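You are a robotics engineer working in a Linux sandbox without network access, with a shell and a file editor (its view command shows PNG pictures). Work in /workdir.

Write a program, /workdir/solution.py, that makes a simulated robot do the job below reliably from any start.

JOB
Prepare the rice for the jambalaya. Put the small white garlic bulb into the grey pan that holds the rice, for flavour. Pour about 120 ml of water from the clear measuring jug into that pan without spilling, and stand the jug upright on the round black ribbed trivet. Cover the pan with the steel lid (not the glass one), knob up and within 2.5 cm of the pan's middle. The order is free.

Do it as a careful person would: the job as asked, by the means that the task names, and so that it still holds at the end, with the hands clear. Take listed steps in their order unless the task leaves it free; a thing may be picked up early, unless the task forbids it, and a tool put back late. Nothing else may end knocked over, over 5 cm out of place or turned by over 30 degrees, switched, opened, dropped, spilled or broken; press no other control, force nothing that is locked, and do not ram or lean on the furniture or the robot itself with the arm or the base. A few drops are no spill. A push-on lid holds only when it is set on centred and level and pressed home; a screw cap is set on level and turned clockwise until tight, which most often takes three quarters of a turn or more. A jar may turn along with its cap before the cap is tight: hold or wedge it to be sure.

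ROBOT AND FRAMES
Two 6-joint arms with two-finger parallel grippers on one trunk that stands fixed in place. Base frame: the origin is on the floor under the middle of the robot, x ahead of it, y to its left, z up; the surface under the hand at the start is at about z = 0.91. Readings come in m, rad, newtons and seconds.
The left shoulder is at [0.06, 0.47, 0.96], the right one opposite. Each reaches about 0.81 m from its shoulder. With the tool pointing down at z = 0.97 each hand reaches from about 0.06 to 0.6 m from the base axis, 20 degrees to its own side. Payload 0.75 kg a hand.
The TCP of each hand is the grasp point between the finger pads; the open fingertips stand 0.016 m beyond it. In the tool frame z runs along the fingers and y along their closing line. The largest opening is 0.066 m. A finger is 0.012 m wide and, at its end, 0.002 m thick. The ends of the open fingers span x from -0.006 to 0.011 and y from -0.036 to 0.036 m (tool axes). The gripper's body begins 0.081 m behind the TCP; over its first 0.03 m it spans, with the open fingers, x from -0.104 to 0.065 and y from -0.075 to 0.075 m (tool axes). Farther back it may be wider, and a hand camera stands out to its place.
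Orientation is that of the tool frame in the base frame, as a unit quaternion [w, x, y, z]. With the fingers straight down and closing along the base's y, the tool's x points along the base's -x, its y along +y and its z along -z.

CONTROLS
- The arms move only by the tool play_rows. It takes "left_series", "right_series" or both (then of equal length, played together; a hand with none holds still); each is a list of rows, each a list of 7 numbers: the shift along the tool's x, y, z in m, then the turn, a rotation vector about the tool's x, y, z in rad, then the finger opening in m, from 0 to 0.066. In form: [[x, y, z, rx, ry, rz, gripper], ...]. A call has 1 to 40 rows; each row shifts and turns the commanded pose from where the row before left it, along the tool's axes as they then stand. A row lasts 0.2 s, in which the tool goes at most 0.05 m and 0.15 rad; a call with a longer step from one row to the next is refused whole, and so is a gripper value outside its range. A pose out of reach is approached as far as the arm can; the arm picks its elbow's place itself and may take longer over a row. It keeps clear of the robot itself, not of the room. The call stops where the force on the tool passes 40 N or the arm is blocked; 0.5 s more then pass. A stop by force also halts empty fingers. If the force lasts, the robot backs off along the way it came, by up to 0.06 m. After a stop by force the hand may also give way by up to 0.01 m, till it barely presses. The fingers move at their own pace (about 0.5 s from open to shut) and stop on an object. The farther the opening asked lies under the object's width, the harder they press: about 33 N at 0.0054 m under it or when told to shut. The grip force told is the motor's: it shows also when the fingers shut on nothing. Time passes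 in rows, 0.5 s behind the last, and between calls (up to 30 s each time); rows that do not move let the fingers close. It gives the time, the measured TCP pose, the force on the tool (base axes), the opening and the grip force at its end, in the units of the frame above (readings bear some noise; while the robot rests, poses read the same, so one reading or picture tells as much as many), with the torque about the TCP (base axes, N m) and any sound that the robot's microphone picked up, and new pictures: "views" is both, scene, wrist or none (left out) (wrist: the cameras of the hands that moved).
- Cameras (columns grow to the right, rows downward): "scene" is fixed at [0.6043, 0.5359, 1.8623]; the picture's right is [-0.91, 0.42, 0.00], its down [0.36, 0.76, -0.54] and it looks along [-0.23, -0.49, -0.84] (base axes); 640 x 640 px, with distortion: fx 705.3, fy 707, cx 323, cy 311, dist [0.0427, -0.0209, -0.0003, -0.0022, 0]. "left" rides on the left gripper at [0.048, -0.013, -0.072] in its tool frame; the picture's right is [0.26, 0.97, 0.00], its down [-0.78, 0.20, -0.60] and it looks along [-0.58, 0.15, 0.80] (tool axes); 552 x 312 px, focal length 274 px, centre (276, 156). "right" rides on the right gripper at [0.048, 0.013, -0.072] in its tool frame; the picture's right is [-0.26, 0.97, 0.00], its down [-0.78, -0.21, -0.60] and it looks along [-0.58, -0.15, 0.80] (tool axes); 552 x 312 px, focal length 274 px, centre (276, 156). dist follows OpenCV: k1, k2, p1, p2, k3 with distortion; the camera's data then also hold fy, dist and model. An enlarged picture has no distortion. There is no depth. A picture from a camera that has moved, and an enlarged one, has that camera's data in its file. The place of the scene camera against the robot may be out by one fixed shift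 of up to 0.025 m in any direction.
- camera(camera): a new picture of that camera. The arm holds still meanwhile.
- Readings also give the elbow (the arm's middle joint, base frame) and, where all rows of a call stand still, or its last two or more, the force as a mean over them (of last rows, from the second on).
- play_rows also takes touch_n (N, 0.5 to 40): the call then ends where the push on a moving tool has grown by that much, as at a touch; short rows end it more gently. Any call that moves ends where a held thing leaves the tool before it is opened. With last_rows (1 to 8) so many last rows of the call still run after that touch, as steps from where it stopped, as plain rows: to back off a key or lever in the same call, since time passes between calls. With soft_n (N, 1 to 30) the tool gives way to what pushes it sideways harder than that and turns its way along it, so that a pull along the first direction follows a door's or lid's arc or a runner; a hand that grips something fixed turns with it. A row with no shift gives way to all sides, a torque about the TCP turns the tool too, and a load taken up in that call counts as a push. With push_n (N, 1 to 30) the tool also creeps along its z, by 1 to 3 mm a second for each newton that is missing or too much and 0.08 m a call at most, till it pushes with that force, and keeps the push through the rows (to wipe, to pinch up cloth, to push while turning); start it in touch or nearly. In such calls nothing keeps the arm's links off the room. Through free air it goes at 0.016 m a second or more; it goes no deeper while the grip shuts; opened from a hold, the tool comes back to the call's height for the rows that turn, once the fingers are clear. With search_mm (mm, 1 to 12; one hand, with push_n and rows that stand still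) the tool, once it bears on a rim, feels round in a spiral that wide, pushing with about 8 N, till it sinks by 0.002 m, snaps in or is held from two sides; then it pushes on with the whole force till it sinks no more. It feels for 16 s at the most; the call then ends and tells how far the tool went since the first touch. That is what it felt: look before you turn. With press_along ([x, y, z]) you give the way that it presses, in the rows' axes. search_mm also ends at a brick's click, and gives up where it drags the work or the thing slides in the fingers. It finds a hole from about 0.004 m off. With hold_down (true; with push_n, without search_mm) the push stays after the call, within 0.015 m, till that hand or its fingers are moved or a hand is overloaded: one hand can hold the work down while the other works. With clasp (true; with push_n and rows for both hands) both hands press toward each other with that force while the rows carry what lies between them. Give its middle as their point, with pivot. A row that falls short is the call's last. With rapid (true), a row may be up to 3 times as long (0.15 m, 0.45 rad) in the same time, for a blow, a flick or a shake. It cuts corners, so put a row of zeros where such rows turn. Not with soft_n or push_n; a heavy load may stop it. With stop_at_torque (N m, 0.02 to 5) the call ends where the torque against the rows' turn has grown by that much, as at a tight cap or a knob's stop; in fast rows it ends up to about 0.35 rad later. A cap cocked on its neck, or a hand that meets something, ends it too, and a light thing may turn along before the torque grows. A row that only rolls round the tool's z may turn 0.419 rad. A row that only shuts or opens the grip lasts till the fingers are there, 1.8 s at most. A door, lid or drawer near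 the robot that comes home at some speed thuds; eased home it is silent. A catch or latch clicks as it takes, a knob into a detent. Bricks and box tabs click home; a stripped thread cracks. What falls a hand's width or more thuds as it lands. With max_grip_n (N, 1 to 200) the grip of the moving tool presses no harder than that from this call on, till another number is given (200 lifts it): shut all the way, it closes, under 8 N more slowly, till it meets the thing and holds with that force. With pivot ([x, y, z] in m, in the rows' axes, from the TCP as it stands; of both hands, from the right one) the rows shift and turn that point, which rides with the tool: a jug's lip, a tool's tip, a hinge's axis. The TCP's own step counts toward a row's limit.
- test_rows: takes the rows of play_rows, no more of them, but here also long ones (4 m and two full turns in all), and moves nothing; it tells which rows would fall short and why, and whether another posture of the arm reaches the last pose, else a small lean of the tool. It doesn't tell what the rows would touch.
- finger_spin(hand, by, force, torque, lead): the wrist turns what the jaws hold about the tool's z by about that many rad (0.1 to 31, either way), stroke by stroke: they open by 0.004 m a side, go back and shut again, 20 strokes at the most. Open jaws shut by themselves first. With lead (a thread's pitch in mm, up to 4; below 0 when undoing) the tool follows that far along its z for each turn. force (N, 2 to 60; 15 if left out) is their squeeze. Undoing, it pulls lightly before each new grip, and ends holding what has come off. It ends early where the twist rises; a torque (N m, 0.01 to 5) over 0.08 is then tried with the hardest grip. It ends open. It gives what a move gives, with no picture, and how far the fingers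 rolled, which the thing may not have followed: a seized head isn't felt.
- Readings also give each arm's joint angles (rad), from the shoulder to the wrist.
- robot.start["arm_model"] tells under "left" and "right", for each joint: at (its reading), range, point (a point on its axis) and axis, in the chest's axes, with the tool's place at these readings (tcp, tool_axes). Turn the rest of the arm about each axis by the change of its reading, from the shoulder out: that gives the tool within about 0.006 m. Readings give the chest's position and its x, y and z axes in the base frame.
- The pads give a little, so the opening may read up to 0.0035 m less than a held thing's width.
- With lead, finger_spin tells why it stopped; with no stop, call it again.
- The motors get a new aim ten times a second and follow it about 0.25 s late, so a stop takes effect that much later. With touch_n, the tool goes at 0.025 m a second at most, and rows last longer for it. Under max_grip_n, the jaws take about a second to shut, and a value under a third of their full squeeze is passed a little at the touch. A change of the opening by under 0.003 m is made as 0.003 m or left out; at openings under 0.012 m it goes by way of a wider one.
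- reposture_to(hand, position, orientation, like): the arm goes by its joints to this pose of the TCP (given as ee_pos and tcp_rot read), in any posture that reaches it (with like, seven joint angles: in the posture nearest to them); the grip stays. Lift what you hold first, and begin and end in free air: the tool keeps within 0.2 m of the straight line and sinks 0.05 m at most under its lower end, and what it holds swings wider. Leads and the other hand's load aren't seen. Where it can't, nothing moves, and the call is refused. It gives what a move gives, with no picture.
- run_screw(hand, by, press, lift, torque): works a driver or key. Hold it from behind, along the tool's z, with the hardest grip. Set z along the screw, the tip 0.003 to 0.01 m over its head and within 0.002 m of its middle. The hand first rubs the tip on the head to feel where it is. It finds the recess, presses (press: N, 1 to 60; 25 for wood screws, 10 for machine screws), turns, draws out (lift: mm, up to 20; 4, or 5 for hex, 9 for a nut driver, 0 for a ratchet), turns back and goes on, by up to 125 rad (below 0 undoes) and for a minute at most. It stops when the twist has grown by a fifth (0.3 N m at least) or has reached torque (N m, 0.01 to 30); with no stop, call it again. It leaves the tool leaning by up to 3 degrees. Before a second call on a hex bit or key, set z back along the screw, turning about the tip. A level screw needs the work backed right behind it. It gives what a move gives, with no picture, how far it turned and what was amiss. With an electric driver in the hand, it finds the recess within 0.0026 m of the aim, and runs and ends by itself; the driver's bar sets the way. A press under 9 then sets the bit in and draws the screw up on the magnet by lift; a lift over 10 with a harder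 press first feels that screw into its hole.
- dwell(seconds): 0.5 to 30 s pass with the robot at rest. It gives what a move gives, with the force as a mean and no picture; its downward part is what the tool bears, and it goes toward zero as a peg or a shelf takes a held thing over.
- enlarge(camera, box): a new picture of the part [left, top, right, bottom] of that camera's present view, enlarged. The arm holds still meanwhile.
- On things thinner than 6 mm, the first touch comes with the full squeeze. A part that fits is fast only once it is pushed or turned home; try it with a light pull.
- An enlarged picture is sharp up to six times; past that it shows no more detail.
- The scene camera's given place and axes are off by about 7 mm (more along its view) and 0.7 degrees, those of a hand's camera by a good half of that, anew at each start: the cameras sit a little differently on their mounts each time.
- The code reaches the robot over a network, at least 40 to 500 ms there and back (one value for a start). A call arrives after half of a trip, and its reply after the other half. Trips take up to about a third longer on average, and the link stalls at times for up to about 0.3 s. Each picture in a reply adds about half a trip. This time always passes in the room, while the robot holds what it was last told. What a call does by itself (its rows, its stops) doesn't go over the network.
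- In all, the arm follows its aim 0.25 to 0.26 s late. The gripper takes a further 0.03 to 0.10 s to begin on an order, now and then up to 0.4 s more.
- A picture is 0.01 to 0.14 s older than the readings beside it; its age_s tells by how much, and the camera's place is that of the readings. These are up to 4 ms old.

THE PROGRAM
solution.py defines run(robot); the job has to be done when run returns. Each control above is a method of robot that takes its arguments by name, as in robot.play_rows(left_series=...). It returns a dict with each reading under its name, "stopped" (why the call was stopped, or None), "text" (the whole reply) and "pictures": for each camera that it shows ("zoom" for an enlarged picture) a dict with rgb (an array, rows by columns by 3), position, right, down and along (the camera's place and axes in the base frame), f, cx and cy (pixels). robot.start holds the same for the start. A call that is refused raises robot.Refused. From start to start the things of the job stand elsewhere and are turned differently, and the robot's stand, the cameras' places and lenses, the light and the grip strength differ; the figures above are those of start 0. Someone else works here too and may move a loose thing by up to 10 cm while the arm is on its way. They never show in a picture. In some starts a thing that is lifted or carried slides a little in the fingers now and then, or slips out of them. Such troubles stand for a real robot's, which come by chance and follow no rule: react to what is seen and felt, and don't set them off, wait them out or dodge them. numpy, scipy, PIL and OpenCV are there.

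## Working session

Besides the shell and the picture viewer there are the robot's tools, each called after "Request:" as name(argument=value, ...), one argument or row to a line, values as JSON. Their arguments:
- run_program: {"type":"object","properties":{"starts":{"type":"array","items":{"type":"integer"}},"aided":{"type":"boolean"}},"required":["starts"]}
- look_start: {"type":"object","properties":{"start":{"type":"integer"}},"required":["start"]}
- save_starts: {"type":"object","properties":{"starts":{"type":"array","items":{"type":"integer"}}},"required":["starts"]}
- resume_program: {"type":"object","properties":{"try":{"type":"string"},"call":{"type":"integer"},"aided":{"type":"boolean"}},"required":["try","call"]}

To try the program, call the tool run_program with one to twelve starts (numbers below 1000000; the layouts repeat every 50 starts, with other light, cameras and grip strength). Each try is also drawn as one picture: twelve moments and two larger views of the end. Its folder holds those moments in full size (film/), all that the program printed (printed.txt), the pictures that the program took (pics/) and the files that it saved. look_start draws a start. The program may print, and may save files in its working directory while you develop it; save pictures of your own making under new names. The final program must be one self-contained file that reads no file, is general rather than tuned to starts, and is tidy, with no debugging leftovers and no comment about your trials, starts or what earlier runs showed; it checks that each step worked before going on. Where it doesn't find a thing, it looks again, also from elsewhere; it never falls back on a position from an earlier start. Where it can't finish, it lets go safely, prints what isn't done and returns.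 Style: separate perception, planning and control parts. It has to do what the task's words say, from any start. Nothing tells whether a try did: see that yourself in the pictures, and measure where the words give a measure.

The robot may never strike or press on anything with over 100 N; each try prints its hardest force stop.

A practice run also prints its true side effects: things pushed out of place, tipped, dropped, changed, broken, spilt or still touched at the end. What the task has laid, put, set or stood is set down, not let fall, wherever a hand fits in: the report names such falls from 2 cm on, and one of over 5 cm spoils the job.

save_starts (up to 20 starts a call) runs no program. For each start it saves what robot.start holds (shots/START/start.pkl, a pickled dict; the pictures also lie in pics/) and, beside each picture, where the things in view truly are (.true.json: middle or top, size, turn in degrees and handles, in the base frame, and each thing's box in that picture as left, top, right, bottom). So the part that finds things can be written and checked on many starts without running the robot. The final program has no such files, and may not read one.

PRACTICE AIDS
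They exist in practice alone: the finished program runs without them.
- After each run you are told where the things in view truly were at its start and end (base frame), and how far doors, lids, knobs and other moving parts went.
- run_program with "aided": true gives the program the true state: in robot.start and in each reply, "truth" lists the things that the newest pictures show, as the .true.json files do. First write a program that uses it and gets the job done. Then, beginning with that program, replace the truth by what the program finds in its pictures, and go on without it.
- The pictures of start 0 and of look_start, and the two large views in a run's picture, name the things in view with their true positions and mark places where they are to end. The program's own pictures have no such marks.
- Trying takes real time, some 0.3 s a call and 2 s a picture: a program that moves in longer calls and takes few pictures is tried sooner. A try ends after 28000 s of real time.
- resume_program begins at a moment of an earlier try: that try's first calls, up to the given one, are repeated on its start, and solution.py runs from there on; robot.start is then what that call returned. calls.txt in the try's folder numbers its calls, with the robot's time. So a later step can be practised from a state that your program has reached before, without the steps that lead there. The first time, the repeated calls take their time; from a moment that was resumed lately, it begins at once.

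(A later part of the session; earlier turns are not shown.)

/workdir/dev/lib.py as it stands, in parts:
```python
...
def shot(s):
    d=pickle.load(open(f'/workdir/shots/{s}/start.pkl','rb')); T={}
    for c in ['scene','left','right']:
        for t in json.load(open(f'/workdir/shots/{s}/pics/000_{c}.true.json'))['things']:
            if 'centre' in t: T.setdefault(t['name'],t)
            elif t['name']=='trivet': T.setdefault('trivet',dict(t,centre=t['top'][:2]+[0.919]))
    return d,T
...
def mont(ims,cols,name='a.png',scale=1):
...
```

```bash
cd /workdir; cat dev/lib.py dev/base0.py dev/e6.py dev/cap.py dev/wide.py
```

```text
import sys,glob,pickle,json,time
import numpy as np
np.set_printoptions(precision=4,suppress=True,linewidth=200)
for f in sorted(glob.glob('/workdir/src/p*.py')): exec(compile(open(f).read(),f,'exec'))
def shot(s):
    d=pickle.load(open(f'/workdir/shots/{s}/start.pkl','rb')); T={}
    for c in ['scene','left','right']:
        for t in json.load(open(f'/workdir/shots/{s}/pics/000_{c}.true.json'))['things']:
            if 'centre' in t: T.setdefault(t['name'],t)
            elif t['name']=='trivet': T.setdefault('trivet',dict(t,centre=t['top'][:2]+[0.919]))
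    return d,T
def tool_of(r,side):
    q=r[side+'_tcp_rot']; return Pose(np.array(r[side+'_ee_pos']),Rotation.from_quat([*q[1:],q[0]]).as_matrix())
def draw(view,curves,scale=1,crop=None,col=(0,0,255),im=None,every=2):
    if im is None: im=cv2.resize(view.rgb[...,::-1].astype(np.uint8),None,fx=scale,fy=scale,interpolation=cv2.INTER_CUBIC)
    for k,p in curves:
        for u,v in ((view.project(p)[::every]+0.5)*scale-0.5).round().astype(int):
            if 0<=u<im.shape[1] and 0<=v<im.shape[0]: im[v,u]=col; im[min(v+1,im.shape[0]-1),u]=col
    return im
def mont(ims,cols,name='a.png',scale=1):
    rows=[]
    for k in range(0,len(ims),cols):
        r=ims[k:k+cols]; H=max(i.shape[0] for i in r)
        rows.append(np.hstack([np.pad(i,((0,H-i.shape[0]),(0,0),(0,0))) for i in r]))
    W=max(r.shape[1] for r in rows)
    im=np.vstack([np.pad(r,((0,0),(0,W-r.shape[1]),(0,0))) for r in rows])
    if scale!=1: im=cv2.resize(im,None,fx=scale,fy=scale,interpolation=cv2.INTER_AREA)
    cv2.imwrite('/workdir/pics/'+name,im)
def calls(run): return pickle.load(open(f'/workdir/runs/{run}/calls.pkl','rb'))
def truths(r):
    T={}
    for t in r.get('truth',[]):
        if 'centre' in t: T.setdefault(t['name'],t)
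    return T
def true_pose(T,name):
    t=T[name]; c=np.array(t['centre'],float); c[2]=t.get('foot_top_z',[0.91])[0]; a=rad(t['yaw'])
    if name=='measuring jug': c=c-0.013*level_direction(a)
    return Pose(c,yawed(a))
def flank(eye,heights,radii,kind):
    slope=np.gradient(radii,heights); rho=np.hypot(eye[0],eye[1])
    half=np.arccos(np.clip((radii+slope*(eye[2]-heights))/rho,-1,1)); out=[]
    for s in (1,-1):
        a=bearing(eye)+s*half; p=np.column_stack([radii*np.cos(a),radii*np.sin(a),heights]); out.append((kind,p[::s]))
    return out
def mount_of(st,side):
    p=st['pictures'][side]; M=tool_of(st,side).inverse()@View.reported_camera(p); v=View(p,M); c=finger_outline(0.066)
    g=np.mgrid[-12:13:1.5,-12:13:1.5,-8:9:4].reshape(3,-1).T/1000
    f=fit_outline(v,c,Pose(g[match(v,c,g,2.0).argmax()],np.eye(3)),[0.005]*3+[0.007]*3,6)
    return f.pose.inverse()@M
def handview(r,last,side,M):
    T=tool_of(last,side); v=View(r['pictures'][side],T@M)
    for sd in(1,-1): v.hide(T(np.vstack([finger_corners(last[side+'_gripper_width'],sd,z) for z in(0.016,-0.045,-0.07)])))
    return v,T
import numpy as np, pickle, cv2
from scipy.spatial.transform import Rotation as Rot
np.set_printoptions(precision=4,suppress=True,linewidth=200)
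def quat2R(q): return Rot.from_quat([q[1],q[2],q[3],q[0]]).as_matrix()
def R2quat(R):
    x,y,z,w=Rot.from_matrix(R).as_quat(); return [float(w),float(x),float(y),float(z)]
def Rz(a): return Rot.from_rotvec([0,0,a]).as_matrix()
def Ry(a): return Rot.from_rotvec([0,a,0]).as_matrix()
def Rx(a): return Rot.from_rotvec([a,0,0]).as_matrix()
DOWN=np.diag([-1.,1,-1])
def tool(yaw,lean=0.): return Rz(yaw)@DOWN@Ry(-lean)
def project(p,X):
    X=np.atleast_2d(X)-p['position']
    z=X@p['along']; x=X@p['right']/z; y=X@p['down']/z
    if 'dist' in p:
        k1,k2,p1,p2,k3=p['dist']; r2=x*x+y*y; g=1+r2*(k1+r2*(k2+r2*k3))
        x,y=x*g+2*p1*x*y+p2*(r2+2*x*x), y*g+p1*(r2+2*y*y)+2*p2*x*y
    return np.stack([p['f']*x+p['cx'],p.get('fy',p['f'])*y+p['cy']],1)
LOG=[]
def rec(tag,r):
    LOG.append((tag,r)); return r
def dump(): pickle.dump(LOG,open('log.pkl','wb'))
def truth(r,name):
    t=r['truth']
    if isinstance(t,dict) and 'things' in t: t=t['things']
    for a in t:
        if a['name']==name and 'centre' in a: return a
class Arm:
    def __init__(s,robot,side):
        s.robot=robot; s.side=side; s.r=robot.start
        s.p=s.pos().copy(); s.R=s.rot(); s.g=min(0.066,s.r[side+'_gripper_width']+0.0001)
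    def pos(s): return np.array(s.r[s.side+'_ee_pos'])
    def rot(s): return quat2R(s.r[s.side+'_tcp_rot'])
    def rows(s,poses,g=None,**kw):
        if g is not None: s.g=g
        rows=[]
        for p,R in poses:
            rows.append([float(v) for v in [*(s.R.T@(p-s.p)),*Rot.from_matrix(s.R.T@R).as_rotvec(),s.g]]); s.p,s.R=np.array(p),R
        for i in range(0,len(rows),40):
            k=dict(kw)
            if i+40<len(rows): k.pop('views',None)
            s.r=s.robot.play_rows(**{s.side+'_series':rows[i:i+40]},**k)
            if 'is now the measured' in s.r['text']: s.p,s.R=s.pos(),s.rot(); break
        return s.r
    def move(s,p=None,R=None,g=None,v=0.03,w=0.12,hold=0,**kw):
        p=s.p if p is None else np.array(p,float); R=s.R if R is None else R
        rv=Rot.from_matrix(s.R.T@R).as_rotvec()
        n=max(1,int(np.ceil(max(np.linalg.norm(p-s.p)/v,np.linalg.norm(rv)/w))))
        poses=[(s.p+(p-s.p)*t,s.R@Rot.from_rotvec(rv*t).as_matrix()) for t in np.arange(1,n+1)/n]
        poses+=[poses[-1]]*hold
        return s.rows(poses,g,**kw)
    def rep(s,tag=''):
        print(tag,'t',s.r['time_s'],'cmd',s.p,'err',s.pos()-s.p,'rot err deg',np.degrees(Rot.from_matrix(s.rot()@s.R.T).as_rotvec()).round(2),'F',s.r[s.side+'_force'],'T',s.r[s.side+'_ft_torque'],'w',s.r[s.side+'_gripper_width'],s.r[s.side+'_grip_force'],'q',s.r[s.side+'_joint angles'])
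def zoom(robot,cam,pic,X,half):
    u,v=project(pic,X)[0]; H,W=pic['rgb'].shape[:2]
    u=np.clip(u,half,W-half); v=np.clip(v,half,H-half)
    return robot.enlarge(camera=cam,box=[int(u-half),int(v-half),int(u-half)+2*half,int(v-half)+2*half])
L1,L2,L3,OFF=0.3059,0.3,0.1997,0.1965
LO=np.array([-3.05,-1.815,0.035,-3.05,-1.83,-3.05]); HI=np.array([3.05,1.22,3.1,3.05,2.199,3.05])
def shoulder(side): return np.array([0.06,0.47 if side=='left' else -0.47,0.96])
def fk(side,q):
    s=-1 if side=='left' else 1
    B=Rz(s*q[0]); e=shoulder(side)+B@Ry(q[1]+OFF)[:,2]*L1; F=B@Ry(q[1]+q[2]); w=e+F[:,2]*L2
    R=F@Rz(s*q[3])@Ry(q[4])@Rz(s*q[5]); return w+R[:,2]*L3,R,e,w
def ik(side,p,R):
    s=-1 if side=='left' else 1
    w=np.array(p)-R[:,2]*L3-shoulder(side); D=np.linalg.norm(w)
    if D>L1+L2-1e-4 or D<0.05: return []
    a=np.arctan2(w[1],w[0]); r=np.hypot(w[0],w[1])
    q2=np.arctan2(r,w[2])-np.arccos((L1*L1+D*D-L2*L2)/(2*L1*D))-OFF
    q3=np.pi-np.arccos((L1*L1+L2*L2-D*D)/(2*L1*L2))+OFF
    M=(Rz(a)@Ry(q2+q3)).T@R; out=[]
    for k in (1,-1):
        q=np.array([s*a,q2,q3,s*np.arctan2(k*M[1,2],k*M[0,2]),k*np.arccos(np.clip(M[2,2],-1,1)),s*np.arctan2(k*M[2,1],-k*M[2,0])])
        if np.all(q>LO) and np.all(q<HI): out.append(q)
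    return out
def q6(r,side): return np.delete(np.array(r[side+'_joint angles']),2)
def q7(q): return [float(v) for v in np.insert(q,2,0)]
def repost(A,p,R,like=None):
    sols=ik(A.side,p,R); ref=q6(A.r,A.side) if like is None else like
    q=min(sols,key=lambda q:np.abs(q-ref).sum())
    A.r=A.robot.reposture_to(hand=A.side,position=[float(v) for v in p],orientation=R2quat(R),like=q7(q)); A.p=np.array(p,float); A.R=R
    return A.r
class Rec:
    def __init__(s,robot): s.robot=robot; s.start=robot.start; s.Refused=robot.Refused; s.n=0; s.calls=[]; s.times=[]
    def __getattr__(s,name):
        def f(**kw):
            import time; t0=time.time(); r=getattr(s.robot,name)(**kw); s.n+=1; s.times.append((s.n,name,kw.get('views') or kw.get('camera'),r.get('time_s'),round(time.time()-t0,1)))
            s.calls.append((s.n,name,kw,{k:v for k,v in r.items()}))
            extra=[l for l in r['text'].split('\n') if not l.startswith(('left_','right_','time_s','chest','left joints','right joints','stops so far','taken')) and 'of its own' not in l]
            if extra: print('  [%d %s]'%(s.n,name),extra)
            return r
        return f
    def dump(s): pickle.dump((s.start,s.calls),open('calls.pkl','wb'))
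def jt(r,name='measuring jug'):
    J=truth(r,name); 
    return None if J is None else {k:v for k,v in J.items() if k not in('name','box','size')}

def js(r):
    J=truth(r,'measuring jug')
    return 'jug None' if J is None else 'jug c %s yaw %d tilt %d foot %.3f'%(J['centre'],J['yaw'],J['tilt'],J['foot_top_z'][0])
def jugframe(r):
    J=truth(r,'measuring jug'); a=np.radians(J['yaw']); d=np.array([np.cos(a),np.sin(a),0]); c=np.array(J['centre'])-0.013*d; c[2]=J['foot_top_z'][0]
    return c,a
def unit(v): v=np.array(v,float); return v/np.linalg.norm(v)
def cam_in_tool(st,side):
    p=st['pictures'][side]; R=quat2R(st[side+'_tcp_rot']); 
    return R.T@(p['position']-np.array(st[side+'_ee_pos'])),R.T@np.stack([p['right'],p['down'],p['along']],1)
def look_pose(st,side,eye,target,up=(0,0,1),dip=0.0):
    t,C=cam_in_tool(st,side); a=unit(np.array(target)-eye); d=unit(np.array(up)-a*(a@np.array(up))); W=np.stack([np.cross(d,a),d,a],1)@Rx(-dip)
    R=Rot.from_matrix(W@C.T).as_matrix(); return np.array(eye)-R@t,R
def run(robot):
    robot=Rec(robot); st=robot.start; sc=st['pictures']['scene']
    A=Arm(robot,'right'); B=Arm(robot,'left')
    P=np.array(truth(st,'rice pan')['centre']); P[2]=1.014
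    A.move([0.25,-0.38,1.16])
    c,a=jugframe(st); d=Rz(a)[:,0]
    zoom(robot,'scene',sc,c+[0,0,0.07],75)
    h=c+d*0.096+[0,0,0.095]
    R=tool(a+np.pi/2,np.radians(70)); p=h+R[:,2]*0.008; pre=p-R[:,2]*0.06
    A.move([pre[0],pre[1],max(A.p[2],pre[2])],R,g=0.028)
    A.move(pre,R,hold=1); A.move(A.p+(pre-A.pos()),hold=1,views='wrist'); A.move(A.p+p-pre,v=0.012,hold=1,views='both'); print(js(A.r))
    A.move(g=0,hold=1); A.move(hold=2,views='scene'); print('shut',A.r['right_gripper_width'],A.r['right_grip_force'],js(A.r))
    c,a=jugframe(A.r); d=Rz(a)[:,0]
    lip=A.rot().T@(c-0.0735*d+[0,0,0.145]-A.pos())
    p0=A.p.copy()
    A.move(p0+[0,0,0.08],v=0.008,hold=2,views='both'); print('lift',js(A.r)); A.rep()
    pl,Rl=look_pose(st,'left',P+[-0.17,0.17,0.16],P+[0,-0.08,0.06]); print(ik('left',pl,Rl)); B.move(pl,Rl,views='wrist'); B.rep('left')
    ax=np.cross([0,0,1],-d)
    def pose(th):
        Rt=Rot.from_rotvec(ax*np.radians(th)).as_matrix()@R
        L=P+d*np.interp(th,[0,25,45],[0.11,0.07,0.015])+[0,0,np.interp(th,[0,25,42,60],[0.12,0.12,0.085,0.06])]
        return L-Rt@lip,Rt
    A.move(*pose(0),v=0.015)
    A.rows([pose(t) for t in np.arange(1,31,1.5)],views='scene'); print(30,js(A.r)); A.rep()
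    last=30
    for th in [50,53,54,55,56,57,58,59,60,61,62]:
        A.rows([pose(t) for t in np.arange(last+0.5,th+0.01,0.5)]+[pose(th)]*8); last=th
        r=zoom(robot,'scene',sc,P+d*0.08+[0,0,0.08],110); print(th,js(r),np.degrees(Rot.from_matrix(A.rot()@A.R.T).as_rotvec()).round(2),A.pos()-A.p)
        robot.camera(camera='left')
    A.rows([pose(t) for t in np.arange(last,-5,-2.5)],views='both'); print(js(A.r))
    r=zoom(robot,'scene',sc,np.array(truth(A.r,'measuring jug')['centre']),85);robot.camera(camera='left')
    robot.dump()
exec(open('/workdir/dev/lib.py').read())
def cap(th,lipx):
    z=np.linspace(0.002,0.1445,400); r=0.0474+0.07*z
    x=np.clip((lipx+(0.1445-z)/np.tan(th))/r,-1,1)
    return (r*r*(np.arcsin(x)+x*np.sqrt(1-x*x)+np.pi/2)).mean()*0.1425*1e6
for t in range(50,72,2): print(t,[round(cap(rad(t),l)) for l in(-0.0575,-0.064,-0.0705)])
st,C=calls('010_start4'); last=st; ims=[]; G=None
Z=[(n,r) for n,nm,kw,r in C if nm=='enlarge']
for n,nm,kw,r in C:
    if 'right_ee_pos' in r: last=r
    if nm!='enlarge': continue
    v=View(r['pictures']['zoom']); T=tool_of(last,'right'); J=truths(r)['measuring jug']
    if n<5: P=true_pose(truths(r),'measuring jug'); P0=P
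    else:
        if G is None:
            r9=[c[3] for c in C if c[0] in(8,9)][-1]; G=tool_of(r9,'right').inverse()@P0; G=G.turned(turn(G.axes[:,1]*-rad(4.5)),np.zeros(3))
        P=T@G
    f=max([refine(v,JUG,p,0.04,0.04) for p in likely_poses(v,JUG,[P],0.035,0.035,3)],key=lambda f:f.merit)
    up=f.pose.axes.T@UP; s=''
    im=draw(v,[(k,f.pose(p)) for k,p in JUG.curves(v,f.pose)],1)
    if f.pose.tilt<0.4:
        lv=np.arange(0.015,0.07,0.0001); sc=[]
        for l in lv:
            px=v.project(f.pose(water_edge(l,up))); sc.append(clarity(v.contrast('water',1.5,px,outward(px))/2).mean())
        l=lv[np.argmax(sc)]; s=f'level {l:.4f} vol {volume_at(l):.0f} score {max(sc):.2f} median {np.median(sc):.2f}'; im=draw(v,[(0,f.pose(water_edge(l,up)))],1,im=im,col=(0,255,0))
    Pn=(T@G) if G is not None else P
    print(n,last['time_s'],'merit %.2f'%f.merit,'tilt %.2f'%np.degrees(f.pose.tilt),'true',J['tilt'],'read %.2f'%np.degrees(Pn.tilt),s); ims.append(im)
mont([ims[i] for i in(0,1,5,8,11,12)],3)
exec(open('/workdir/dev/lib.py').read())
N={'rice pan':PAN,'steel lid':LID,'trivet':TRIVET,'garlic bulb':GARLIC,'measuring jug':JUG_BODY}
tiles=[Pose(np.array([x,y,COUNTER]),np.eye(3)) for x in(0.35,0.55,0.75) for y in(-0.5,-0.3,-0.1,0.1,0.3,0.5)]
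for name in sys.argv[1].split(','):
  sh=N[name]; t0=time.time(); out=[]
  for s in range(int(sys.argv[2]),int(sys.argv[3])):
    d,T=shot(s); v=View(d['pictures']['scene'])
    if name not in T: out.append(f'{s}:none'); continue
    P=true_pose(T,name)
    c=[refine(v,sh,p,0.012) for p in likely_poses(v,sh,tiles,0.1,0.02,6)]
    good=[i for i,f in enumerate(c) if level_distance(f.pose.at,P.at)<0.055]
    bad=[f.merit for f in c if level_distance(f.pose.at,P.at)>=0.055 and sh.plausible(v,f.pose)]
    g=max(good,key=lambda i:c[i].merit) if good else None
    out.append(f'{s}:'+('MISS' if g is None else f"#{g} {c[g].merit:.2f}{'' if sh.plausible(v,c[g].pose) else 'IMPL'}")+f'/{max(bad+[0]):.2f}')
  print(name,'%.1fs'%((time.time()-t0)/len(out)),' | '.join(out))
```

```bash
cd /workdir; cat dev/hand.py dev/e8.py dev/e7.py; cat shots/0/pics/000_scene.true.json | head -c 5000
```

```text
exec(open('/workdir/dev/lib.py').read())
N={'rice pan':PAN,'steel lid':LID,'trivet':TRIVET,'garlic bulb':GARLIC,'measuring jug':JUG}
ims=[]
for run in sys.argv[1:]:
    st,C=calls(run); last=st; M={s:mount_of(st,s) for s in('left','right')}; print(run); TT=truths(st)
    for n,nm,kw,r in C:
        if 'left_ee_pos' in r: last=r
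        TT.update(truths(r))
        for side in('left','right'):
            if side not in r.get('pictures',{}): continue
            v,T=handview(r,last,side,M[side]); im=None
            for name,sh in N.items():
                if name not in TT or name!='measuring jug' or TT[name].get('tilt',0)>1: continue
                P=true_pose(TT,name)
                sh_=np.mean(v.shows(v.project(P(np.vstack([p for k,p in sh.curves(v,P)])))))
                if sh_<0.3 or np.linalg.norm(P.at-T.at)>0.4: continue
                d=np.linalg.norm(P.at-T.at); tilt=0.06 if sh is not GARLIC else 0.01
                c=[refine(v,sh,p,tilt,0.06 if sh is JUG else 1e-4) for p in likely_poses(v,sh,[P],0.012+0.1*d,0.012+0.1*d,3)]
                f=max(c,key=lambda f:f.merit); rv=np.cross(f.pose.axes[:,2],UP)
                Q=f.pose.turned(turn(rv),T.at); h=UP*sh.height/2
                print(f' {n} {side[0]} {sh.name:6s} d {d:.2f} merit {f.merit:.2f} shown {f.shown:.2f} seen-true',((f.pose(h)-P(h))*1000).round(0),'levelled',((Q(h)-P(h))*1000).round(0),'E(tool)',np.degrees(T.axes.T@rv).round(1),'doubt',(f.doubt[:3]*1000).round(1),np.degrees(f.doubt[3:5]).round(1))
                im=draw(v,[(k,f.pose(p)) for k,p in sh.curves(v,f.pose)],1,im=im)
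            if im is not None: cv2.putText(im,f'{run[4:]} {n}',(3,305),0,0.5,(0,255,255)); ims.append(im)
mont(ims[:18],3)
def run(robot):
    robot=Rec(robot); st=robot.start; sc=st['pictures']['scene']
    B=Arm(robot,'left'); A=Arm(robot,'right')
    P=np.array(truth(st,'rice pan')['centre']); P[2]=1.014
    G=np.array(truth(st,'garlic bulb')['centre']); G[2]=0.91
    L=np.array(truth(st,'steel lid')['centre']); L[2]=0.957
    sh=shoulder('left'); hd=lambda X: np.arctan2(X[1]-sh[1],X[0]-sh[0])
    # pictures of garlic and lid on the way
    R=tool(hd(G),np.radians(10))
    for d in (0.14,0.07,0.035):
        p=G+[0,0,0.025]-R[:,2]*d
        B.move(p,R,hold=1); B.move(B.p+(p-B.pos()),hold=1,views='wrist')
    B.move(B.p+[0,0,0.12])
    R=tool(hd(L),np.radians(40))
    for d in (0.14,0.06,0.03):
        p=L-R[:,2]*d
        B.move(p,R,hold=1); B.move(B.p+(p-B.pos()),hold=1,views='wrist')
    B.move(B.p+[0,0,0.14])
    for lean,off in ((30,0.0),(30,0.03),(15,-0.02)):
        R=tool(hd(P),np.radians(lean)); h=Rz(hd(P))[:,0]; p=P+h*off+[0,0,0.02]
        B.move(p,R,g=0.056,hold=1); B.move(B.p+(p-B.pos()),hold=1,views='wrist')
        B.move(B.p+[0,0,-0.095],v=0.005,touch_n=8,views='scene'); print('PAN',lean,off,B.r['stopped'],B.pos()-P,truth(B.r,'rice pan')['centre']); B.rep()
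        zoom(robot,'scene',sc,P+[0,0,0.04]-h*0.04,110)
        B.move(B.p+[0,0,0.1])
    R=tool(0,np.radians(70)); p=np.array([0.5,0.5,1.0])
    B.move(p+[0,0,0.12],R); B.move(p,R,hold=1); B.move(B.p+[0,0,-0.09],v=0.005,touch_n=8); print('COUNTER',B.r['stopped'],B.pos()); B.rep()
    B.move(B.p+[0,0,0.1])
    robot.dump()
def run(robot):
    robot=Rec(robot); st=robot.start; sc=st['pictures']['scene']
    A=Arm(robot,'right'); B=Arm(robot,'left')
    c,a=jugframe(st)
    zoom(robot,'scene',sc,c+[0,0,0.07],75)
    zoom(robot,'scene',sc,np.array(truth(st,'rice pan')['centre']),75)
    robot.camera(camera='scene')
    robot.camera(camera='left')
    robot.dwell(seconds=10)
    A.move([0.2,-0.35,1.16],tool(0.5,0.3),v=0.005)
    robot.camera(camera='right')
    robot.enlarge(camera='right',box=[138,0,414,156])
    for t in robot.times: print(t)
    robot.dump()
{"time_s": 0.0, "things": [{"name": "garlic bulb", "centre": [0.419, 0.234, 0.936], "size": [0.056, 0.056, 0.051], "yaw": 19.0, "tilt": 0, "foot_top_z": [0.91, 0.961], "box": [344, 450, 385, 489]}, {"name": "rice pan", "centre": [0.514, -0.023, 0.962], "size": [0.193, 0.193, 0.104], "yaw": 19.0, "tilt": 0, "foot_top_z": [0.91, 1.014], "box": [159, 266, 294, 399]}, {"name": "measuring jug", "centre": [0.374, -0.356, 0.982], "size": [0.173, 0.12, 0.145], "yaw": -111.0, "tilt": 0, "foot_top_z": [0.91, 1.055], "handles": [[0.345, -0.431, 0.99]], "box": [193, 96, 267, 210]}, {"name": "trivet", "top": [0.573, -0.296, 0.928], "size": [0.122, 0.122], "yaw": -92.0}, {"name": "steel lid", "centre": [0.601, 0.253, 0.937], "size": [0.182, 0.177, 0.054], "yaw": -112.0, "tilt": 0, "foot_top_z": [0.91, 0.964], "handles": [[0.601, 0.253, 0.957]], "box": [179, 475, 318, 617]}, {"name": "rice pan rim", "top": [0.514, -0.023, 1.014], "size":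 [0.02, 0.02], "yaw": 19.0}, {"name": "lid", "centre": [0.44, -0.58, 1.004], "size": [0.039, 0.039, 0.018], "yaw": 90.0, "tilt": 0, "foot_top_z": [0.995, 1.013], "box": [144, 67, 166, 89]}, {"name": "lid", "centre": [0.41, -0.65, 1.004], "size": [0.039, 0.039, 0.018], "yaw": 90.0, "tilt": 0, "foot_top_z": [0.995, 1.013], "box": [147, 41, 170, 62]}, {"name": "oregano jar", "centre": [0.44, -0.58, 0.96], "size": [0.043, 0.043, 0.1], "yaw": 90.0, "tilt": 0, "foot_top_z": [0.91, 1.01], "box": [146, 83, 176, 125]}, {"name": "paprika jar", "centre": [0.41, -0.65, 0.96], "size": [0.043, 0.043, 0.1], "yaw": 90.0, "tilt": 0, "foot_top_z": [0.91, 1.01], "box": [150, 56, 179, 97]}, {"name": "salt shaker", "centre": [0.43, -0.72, 0.954], "size": [0.042, 0.042, 0.088], "yaw": 90.0, "tilt": 0, "foot_top_z": [0.91, 0.998], "box": [130, 34, 151, 77]}, {"name": "pepper mill", "centre": [0.38, -0.8, 1.0], "size": [0.056, 0.056, 0.18], "yaw": 90.0, "tilt": 0, "foot_top_z": [0.91, 1.09], "box": [130, -21, 171, 48]}, {"name": "trivet", "centre": [0.573, -0.296, 0.919], "size": [0.18, 0.18, 0.018], "yaw": -92.0, "tilt": 0, "foot_top_z": [0.91, 0.928], "box": [88, 198, 196, 283]}, {"name": "onion", "centre": [0.4, 0.84, 0.949], "size": [0.074, 0.074, 0.078], "yaw": 90.0, "tilt": 0, "foot_top_z": [0.91, 0.988]}]}
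```

View /workdir/start0/pics/000_scene.png

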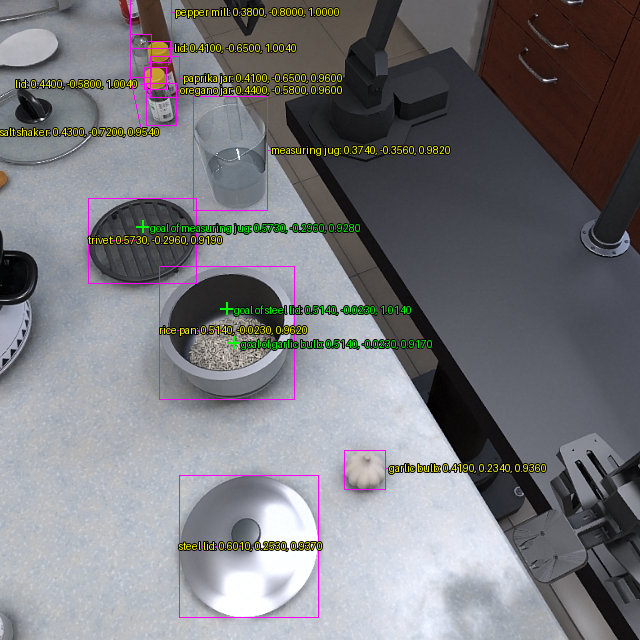

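```bash
cd /workdir; cat > dev/t.py <<'E'
exec(open('/workdir/dev/lib.py').read())
from collections import defaultdict
D=defaultdict(list)
for s in range(50):
    d,T=shot(s)
    for k,t in T.items(): D[k].append(t['centre']+t['size'])
    p=d['pictures']['scene']
    if s<50: print(s,np.round(p['position'],2),'L',np.round(d['left_ee_pos'],2),'R',np.round(d['right_ee_pos'],2),end=' | ' if s%2==0 else '\n')
for k,v in D.items():
    v=np.array(v); print(k,len(v),v.min(0).round(2),v.max(0).round(2))
mont([shot(s)[0]['pictures']['scene']['rgb'][...,::-1] for s in (1,8,15,18,19,24,28,38,39,41,45,50)],4,scale=0.6)
E
python3 dev/t.py
```

```text
0 [0.6  0.54 1.86] L [0.3  0.47 1.16] R [ 0.3  -0.47  1.16] | 1 [-0.05 -0.46  1.77] L [0.3  0.47 1.16] R [ 0.3  -0.47  1.16]
2 [ 0.95 -0.85  1.83] L [0.3  0.47 1.16] R [ 0.3  -0.47  1.16] | 3 [ 0.68 -0.6   1.81] L [0.3  0.47 1.16] R [ 0.3  -0.47  1.16]
4 [ 0.94 -0.14  1.87] L [0.3  0.47 1.16] R [ 0.3  -0.47  1.16] | 5 [0.64 0.58 1.78] L [0.3  0.47 1.16] R [ 0.3  -0.47  1.16]
6 [ 0.82 -0.68  1.65] L [0.3  0.47 1.16] R [ 0.3  -0.47  1.16] | 7 [1.17 0.22 1.74] L [0.3  0.47 1.16] R [ 0.3  -0.47  1.16]
8 [ 0.99 -0.47  1.76] L [0.29 0.21 1.22] R [ 0.3  -0.47  1.16] | 9 [ 0.56 -0.65  1.75] L [0.3  0.47 1.16] R [ 0.3  -0.47  1.16]
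10 [ 1.02 -0.26  1.84] L [0.3  0.47 1.16] R [ 0.3  -0.47  1.16] | 11 [ 1.01 -0.51  1.77] L [0.3  0.47 1.16] R [ 0.3  -0.47  1.16]
12 [ 0.95 -0.34  1.88] L [0.3  0.47 1.16] R [ 0.3  -0.47  1.16] | 13 [0.93 0.15 1.89] L [0.3  0.47 1.16] R [ 0.3  -0.47  1.16]
14 [ 1.03 -0.29  1.82] L [0.3  0.47 1.16] R [ 0.3  -0.47  1.16] | 15 [ 0.59 -0.75  1.7 ] L [0.3  0.47 1.16] R [ 0.3  -0.47  1.16]
16 [ 0.45 -0.7   1.75] L [0.3  0.47 1.16] R [ 0.3  -0.47  1.16] | 17 [ 0.8  -0.71  1.62] L [0.3  0.47 1.16] R [ 0.3  -0.47  1.16]
18 [0.54 0.52 1.88] L [0.3  0.47 1.16] R [ 0.3  -0.47  1.16] | 19 [0.51 0.91 2.04] L [0.3  0.47 1.16] R [ 0.3  -0.47  1.16]
20 [1.11 0.69 1.97] L [0.3  0.47 1.16] R [ 0.3  -0.47  1.16] | 21 [ 0.59 -0.48  1.87] L [0.3  0.47 1.16] R [ 0.3  -0.47  1.16]
22 [ 0.73 -0.9   1.95] L [0.3  0.47 1.16] R [ 0.3  -0.47  1.16] | 23 [ 0.58 -0.68  1.76] L [0.3  0.47 1.16] R [ 0.3  -0.47  1.16]
24 [ 0.84 -0.66  1.62] L [0.3  0.47 1.16] R [ 0.3  -0.47  1.16] | 25 [ 1.19 -0.19  1.73] L [0.3  0.47 1.16] R [ 0.3  -0.47  1.16]
26 [ 0.88 -0.59  1.7 ] L [0.3  0.47 1.16] R [ 0.28 -0.21  1.22] | 27 [ 1.17 -0.04  1.78] L [0.3  0.47 1.16] R [ 0.3  -0.47  1.16]
28 [ 1.   -0.4   1.74] L [0.3  0.47 1.16] R [ 0.3  -0.47  1.16] | 29 [0.23 0.64 1.76] L [0.3  0.47 1.16] R [ 0.3  -0.47  1.16]
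30 [ 0.57 -0.73  1.67] L [0.3  0.47 1.16] R [ 0.3  -0.47  1.16] | 31 [ 0.44 -0.65  1.8 ] L [0.3  0.47 1.16] R [ 0.3  -0.47  1.16]
32 [ 0.24 -0.87  2.05] L [0.3  0.47 1.16] R [ 0.3  -0.47  1.16] | 33 [1.08 0.31 1.7 ] L [0.3  0.47 1.16] R [ 0.3  -0.47  1.16]
34 [0.19 0.62 1.76] L [0.3  0.47 1.16] R [ 0.3  -0.47  1.16] | 35 [1.11 0.06 1.74] L [0.3  0.47 1.16] R [ 0.3  -0.47  1.16]
36 [ 1.15 -0.38  1.7 ] L [0.3  0.47 1.16] R [ 0.3  -0.47  1.16] | 37 [ 0.5  -0.58  1.87] L [0.3  0.47 1.16] R [ 0.3  -0.47  1.16]
38 [ 0.77 -0.62  1.69] L [0.3  0.47 1.16] R [ 0.3  -0.47  1.16] | 39 [0.37 0.26 2.01] L [0.3  0.47 1.16] R [ 0.3  -0.47  1.16]
40 [0.35 0.69 1.73] L [0.3  0.47 1.16] R [ 0.3  -0.47  1.16] | 41 [0.94 0.22 1.86] L [0.3  0.47 1.16] R [ 0.3  -0.47  1.16]
42 [ 0.52 -0.78  1.62] L [0.3  0.47 1.16] R [ 0.3  -0.47  1.16] | 43 [ 0.61 -0.56  1.85] L [0.3  0.47 1.16] R [ 0.3  -0.47  1.16]
44 [ 0.66 -0.66  1.67] L [0.3  0.47 1.16] R [ 0.3  -0.47  1.16] | 45 [0.21 0.55 1.83] L [0.3  0.47 1.16] R [ 0.3  -0.47  1.16]
46 [0.37 0.59 1.83] L [0.3  0.47 1.16] R [ 0.3  -0.47  1.16] | 47 [1.01 0.27 1.85] L [0.3  0.47 1.16] R [ 0.3  -0.47  1.16]
48 [ 0.98 -0.52  1.7 ] L [0.3  0.47 1.16] R [ 0.3  -0.47  1.16] | 49 [0.15 0.49 1.85] L [0.3  0.47 1.16] R [ 0.3  -0.47  1.16]
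garlic bulb 50 [0.31 0.07 0.94 0.06 0.06 0.05] [0.53 0.36 0.94 0.06 0.06 0.05]
rice pan 50 [ 0.37 -0.1   0.96  0.19  0.19  0.1 ] [0.6  0.13 0.96 0.19 0.19 0.1 ]
measuring jug 50 [ 0.34 -0.36  0.98  0.17  0.12  0.14] [ 0.5  -0.09  0.98  0.17  0.12  0.14]
trivet 50 [ 0.56 -0.37  0.92  0.12  0.12] [ 0.69 -0.14  0.92  0.12  0.12]
steel lid 50 [0.46 0.07 0.94 0.18 0.18 0.05] [0.74 0.42 0.94 0.18 0.18 0.05]
lid 49 [ 0.41 -0.6   1.    0.04  0.04  0.02] [ 0.51 -0.5   1.    0.04  0.04  0.02]
oregano jar 49 [ 0.44 -0.58  0.96  0.04  0.04  0.1 ] [ 0.54 -0.43  0.96  0.04  0.04  0.1 ]
paprika jar 47 [ 0.41 -0.65  0.96  0.04  0.04  0.1 ] [ 0.51 -0.5   0.96  0.04  0.04  0.1 ]
salt shaker 35 [ 0.43 -0.72  0.95  0.04  0.04  0.09] [ 0.53 -0.57  0.95  0.04  0.04  0.09]
pepper mill 49 [ 0.38 -0.8   1.    0.06  0.06  0.18] [ 0.48 -0.65  1.    0.06  0.06  0.18]
onion 12 [0.4  0.79 0.95 0.07 0.07 0.08] [0.4  0.84 0.95 0.07 0.07 0.08]
hot sauce bottle 31 [ 0.4  -0.85  1.    0.05  0.05  0.18] [ 0.45 -0.75  1.    0.05  0.05  0.18]
glass lid 10 [ 0.66 -0.57  0.95  0.23  0.23  0.08] [ 0.66 -0.52  0.95  0.23  0.23  0.08]
```

View /workdir/pics/a.png

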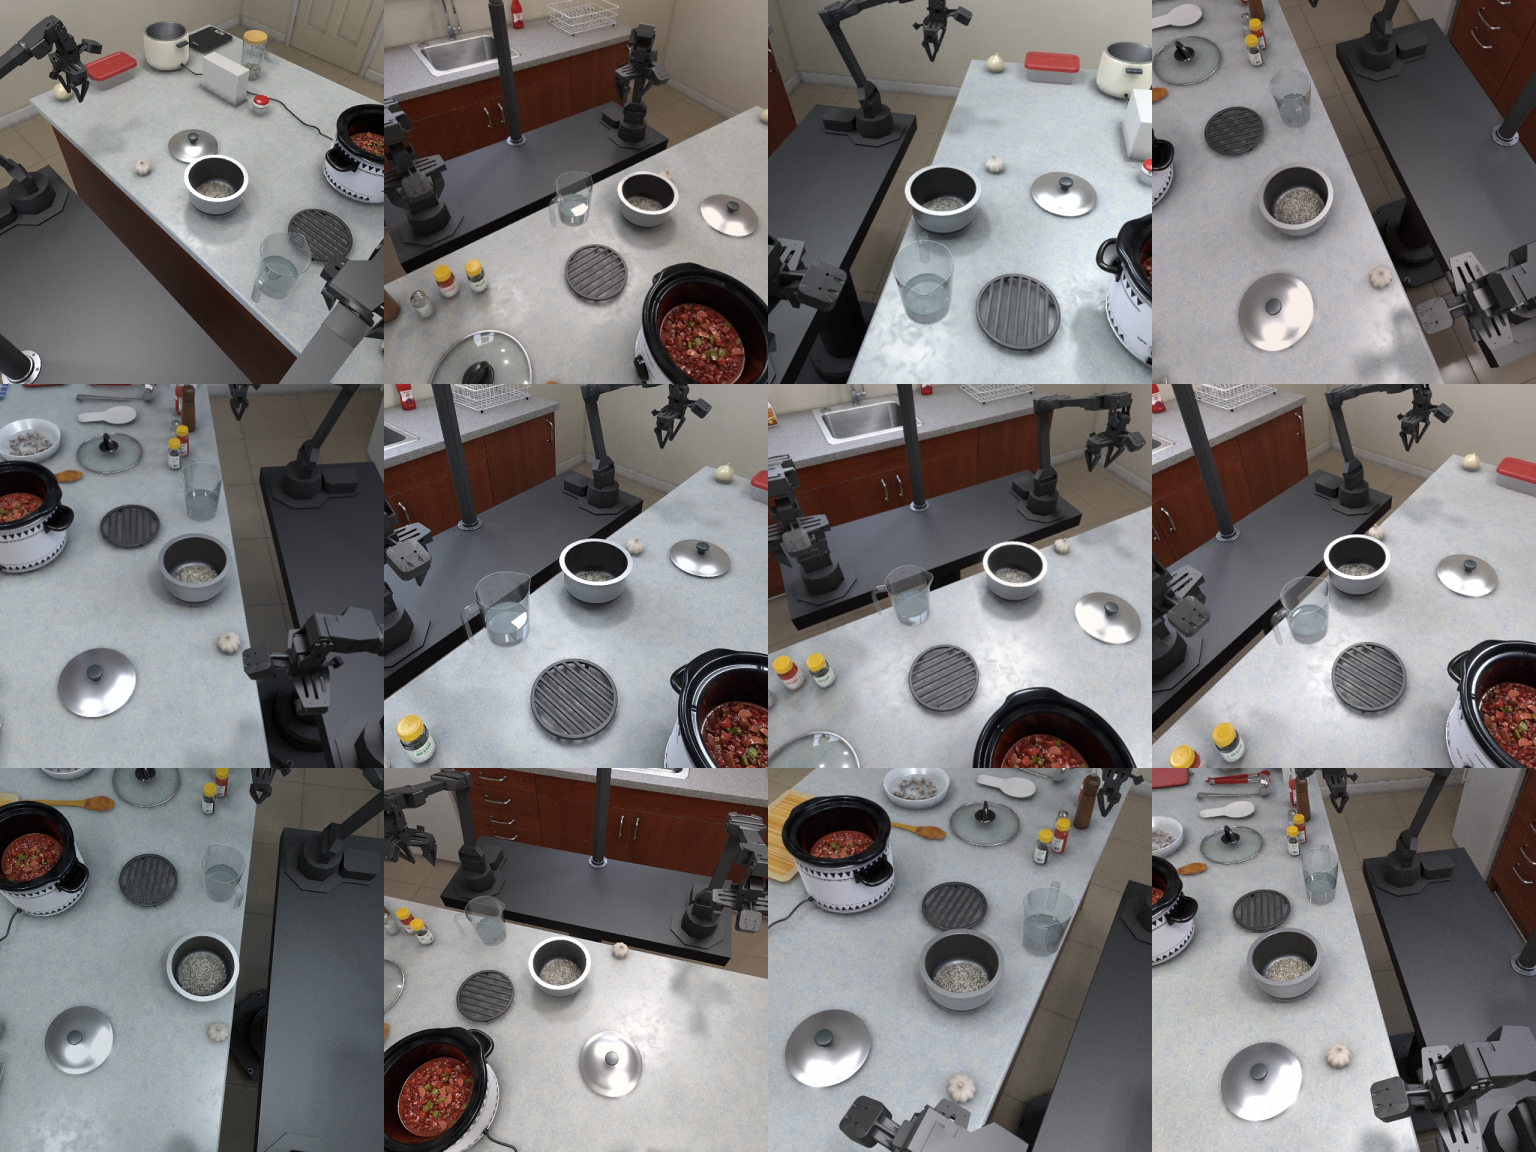

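```bash
cd /workdir; cat > dev/t.py <<'E'
exec(open('/workdir/dev/lib.py').read())
L=np.array([.06,.47]);R=np.array([.06,-.47]);rows=[]
for s in range(50):
    d,T=shot(s); g=lambda n:np.array(T[n]['centre'][:2]); D=lambda n,S:np.linalg.norm(g(n)-S)
    rows.append([s,D('rice pan',L),D('rice pan',R),D('garlic bulb',L),D('garlic bulb',R),D('steel lid',L),D('steel lid',R),D('rice pan',g('garlic bulb')),D('rice pan',g('measuring jug')),D('rice pan',g('steel lid'))])
rows=np.array(rows); rows=rows[np.argsort(-rows[:,1])]
print('s panL panR garL garR lidL lidR pan-gar pan-jug pan-lid')
for r in rows[list(range(22))+[30,40,49]]: print(int(r[0]),r[1:].round(2))
print(rows.min(0).round(2),rows.max(0).round(2))
for s in (0,8,26,41):
    m=shot(s)[0]['arm_model']; print(s,[np.round(j['point'],3).tolist() for j in m['left']['joints']][:2] if 'joints' in m['left'] else m['left'], shot(s)[0]['chest position'] if 'chest position' in shot(s)[0] else [k for k in shot(s)[0] if 'chest' in k])
E
python3 dev/t.py
```

```text
s panL panR garL garR lidL lidR pan-gar pan-jug pan-lid
27 [0.71 0.72 0.46 0.84 0.63 0.95 0.27 0.28 0.26]
12 [0.7  0.66 0.53 0.64 0.68 1.   0.18 0.26 0.35]
17 [0.7  0.66 0.39 0.8  0.64 0.94 0.32 0.29 0.31]
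22 [0.69 0.62 0.38 0.76 0.6  0.94 0.32 0.29 0.35]
11 [0.69 0.65 0.52 0.76 0.61 0.98 0.19 0.28 0.36]
26 [0.68 0.53 0.4  0.75 0.75 0.86 0.32 0.27 0.33]
44 [0.68 0.68 0.36 0.77 0.49 0.91 0.33 0.33 0.32]
13 [0.68 0.62 0.41 0.75 0.55 0.82 0.29 0.33 0.24]
31 [0.68 0.6  0.4  0.8  0.68 0.95 0.32 0.26 0.35]
34 [0.67 0.67 0.49 0.79 0.64 0.97 0.22 0.33 0.3 ]
0 [0.67 0.64 0.43 0.79 0.58 0.9  0.27 0.36 0.29]
16 [0.66 0.63 0.47 0.75 0.64 1.03 0.21 0.26 0.41]
49 [0.66 0.67 0.44 0.76 0.57 0.96 0.23 0.32 0.31]
10 [0.65 0.66 0.42 0.84 0.61 1.02 0.29 0.34 0.37]
36 [0.64 0.59 0.5  0.76 0.68 0.93 0.21 0.26 0.34]
48 [0.64 0.71 0.38 0.86 0.56 1.02 0.3  0.36 0.34]
20 [0.64 0.62 0.37 0.86 0.56 0.92 0.34 0.28 0.31]
40 [0.64 0.59 0.51 0.71 0.56 0.91 0.15 0.22 0.32]
29 [0.63 0.66 0.48 0.63 0.56 0.94 0.17 0.26 0.29]
19 [0.62 0.61 0.43 0.75 0.68 0.99 0.22 0.31 0.38]
2 [0.62 0.68 0.33 0.76 0.51 0.88 0.29 0.3  0.23]
47 [0.62 0.54 0.36 0.8  0.64 0.88 0.32 0.24 0.34]
4 [0.6  0.54 0.46 0.75 0.56 0.93 0.22 0.23 0.39]
3 [0.55 0.61 0.45 0.79 0.67 0.95 0.19 0.27 0.34]
42 [0.53 0.62 0.44 0.84 0.64 0.98 0.23 0.29 0.37]
[0.   0.53 0.53 0.33 0.63 0.43 0.79 0.15 0.2  0.23] [49.    0.71  0.74  0.53  0.91  0.75  1.05  0.34  0.36  0.42]
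0 {'at': [0.00175, -0.3365, 0.0, 1.58581, -0.00262, 1.90066, 0.00175], 'range': [[-3.05433, 3.05433], [-1.81514, 1.22173], [0.0, 0.0], [0.03491, 3.10669], [-3.05433, 3.05433], [-1.8326, 2.19911], [-3.05433, 3.05433]], 'point': [[0.06, 0.47, -0.0481], [0.06, 0.47, 0.0], [0.06, 0.47, 0.0], [0.0172, 0.4701, 0.3028], [0.2069, 0.4697, 0.366], [0.3018, 0.4696, 0.3976], [0.3009, 0.4699, 0.2929]], 'axis': [[0.0, 0.0, -1.0], [0.0017, 1.0, 0.0], [0.0, 0.0, 0.0], [0.0017, 1.0, 0.0], [-0.9488, 0.0016, -0.3158], [0.0009, 1.0, 0.0025], [0.0085, -0.0025, 1.0]], 'slides': [False, False, False, False, False, False, False], 'tcp': [0.3002, 0.4701, 0.1979], 'tool_axes': [[-1.0, -0.0016, 0.0077], [-0.0016, 1.0, 0.0025], [-0.0078, 0.0025, -1.0]]} [0.0001, 0.0, 0.9601]
8 {'at': [0.85713, 0.14975, 0.0, 0.80774, 0.0014, 2.19056, 0.85626], 'range': [[-3.05433, 3.05433], [-1.81514, 1.22173], [0.0, 0.0], [0.03491, 3.10669], [-3.05433, 3.05433], [-1.8326, 2.19911], [-3.05433, 3.05433]], 'point': [[0.06, 0.47, -0.048], [0.06, 0.47, 0.0], [0.06, 0.47, 0.0], [0.1278, 0.3917, 0.2878], [0.2349, 0.268, 0.4029], [0.2884, 0.2062, 0.4604], [0.2879, 0.2066, 0.3557]], 'axis': [[0.0, 0.0, -1.0], [0.756, 0.6546, 0.0], [0.0, 0.0, 0.0], [0.756, 0.6546, 0.0], [-0.5353, 0.6182, -0.5756], [0.7565, 0.654, -0.0011], [0.0051, -0.0042, 1.0]], 'slides': [False, False, False, False, False, False, False], 'tcp': [0.2875, 0.207, 0.2607], 'tool_axes': [[-1.0, 0.0009, 0.0043], [0.0009, 1.0, 0.0042], [-0.0043, 0.0042, -1.0]]} [0.0002, 0.0, 0.96]
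26 {'at': [-0.0014, -0.33545, 0.0, 1.58336, 0.00105, 1.90136, -0.00332], 'range': [[-3.05433, 3.05433], [-1.81514, 1.22173], [0.0, 0.0], [0.03491, 3.10669], [-3.05433, 3.05433], [-1.8326, 2.19911], [-3.05433, 3.05433]], 'point': [[0.06, 0.47, -0.0481], [0.06, 0.47, 0.0], [0.06, 0.47, 0.0], [0.0175, 0.4699, 0.3029], [0.2071, 0.4702, 0.3663], [0.302, 0.4703, 0.3981], [0.3012, 0.4702, 0.2933]], 'axis': [[0.0, 0.0, -1.0], [-0.0014, 1.0, 0.0], [0.0, 0.0, 0.0], [-0.0014, 1.0, 0.0], [-0.9483, -0.0013, -0.3173], [-0.001, 1.0, -0.0009], [0.0077, 0.0009, 1.0]], 'slides': [False, False, False, False, False, False, False], 'tcp': [0.3005, 0.4701, 0.1983], 'tool_axes': [[-1.0, 0.0015, 0.0069], [0.0015, 1.0, -0.001], [-0.0069, -0.0009, -1.0]]} [-0.0, 0.0001, 0.9601]
41 {'at': [0.00052, -0.3365, 0.0, 1.58616, 0.00087, 1.89997, -0.00052], 'range': [[-3.05433, 3.05433], [-1.81514, 1.22173], [0.0, 0.0], [0.03491, 3.10669], [-3.05433, 3.05433], [-1.8326, 2.19911], [-3.05433, 3.05433]], 'point': [[0.06, 0.47, -0.048], [0.06, 0.47, 0.0], [0.06, 0.47, 0.0], [0.0172, 0.47, 0.3028], [0.2069, 0.4699, 0.366], [0.3018, 0.4699, 0.3975], [0.301, 0.4698, 0.2928]], 'axis': [[0.0, 0.0, -1.0], [0.0005, 1.0, 0.0], [0.0, 0.0, 0.0], [0.0005, 1.0, 0.0], [-0.9489, 0.0005, -0.3157], [0.0008, 1.0, -0.0009], [0.008, 0.0009, 1.0]], 'slides': [False, False, False, False, False, False, False], 'tcp': [0.3003, 0.4697, 0.1978], 'tool_axes': [[-1.0, 0.0006, 0.0072], [0.0006, 1.0, -0.0009], [-0.0072, -0.0009, -1.0]]} [-0.0001, -0.0002, 0.9598]
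```

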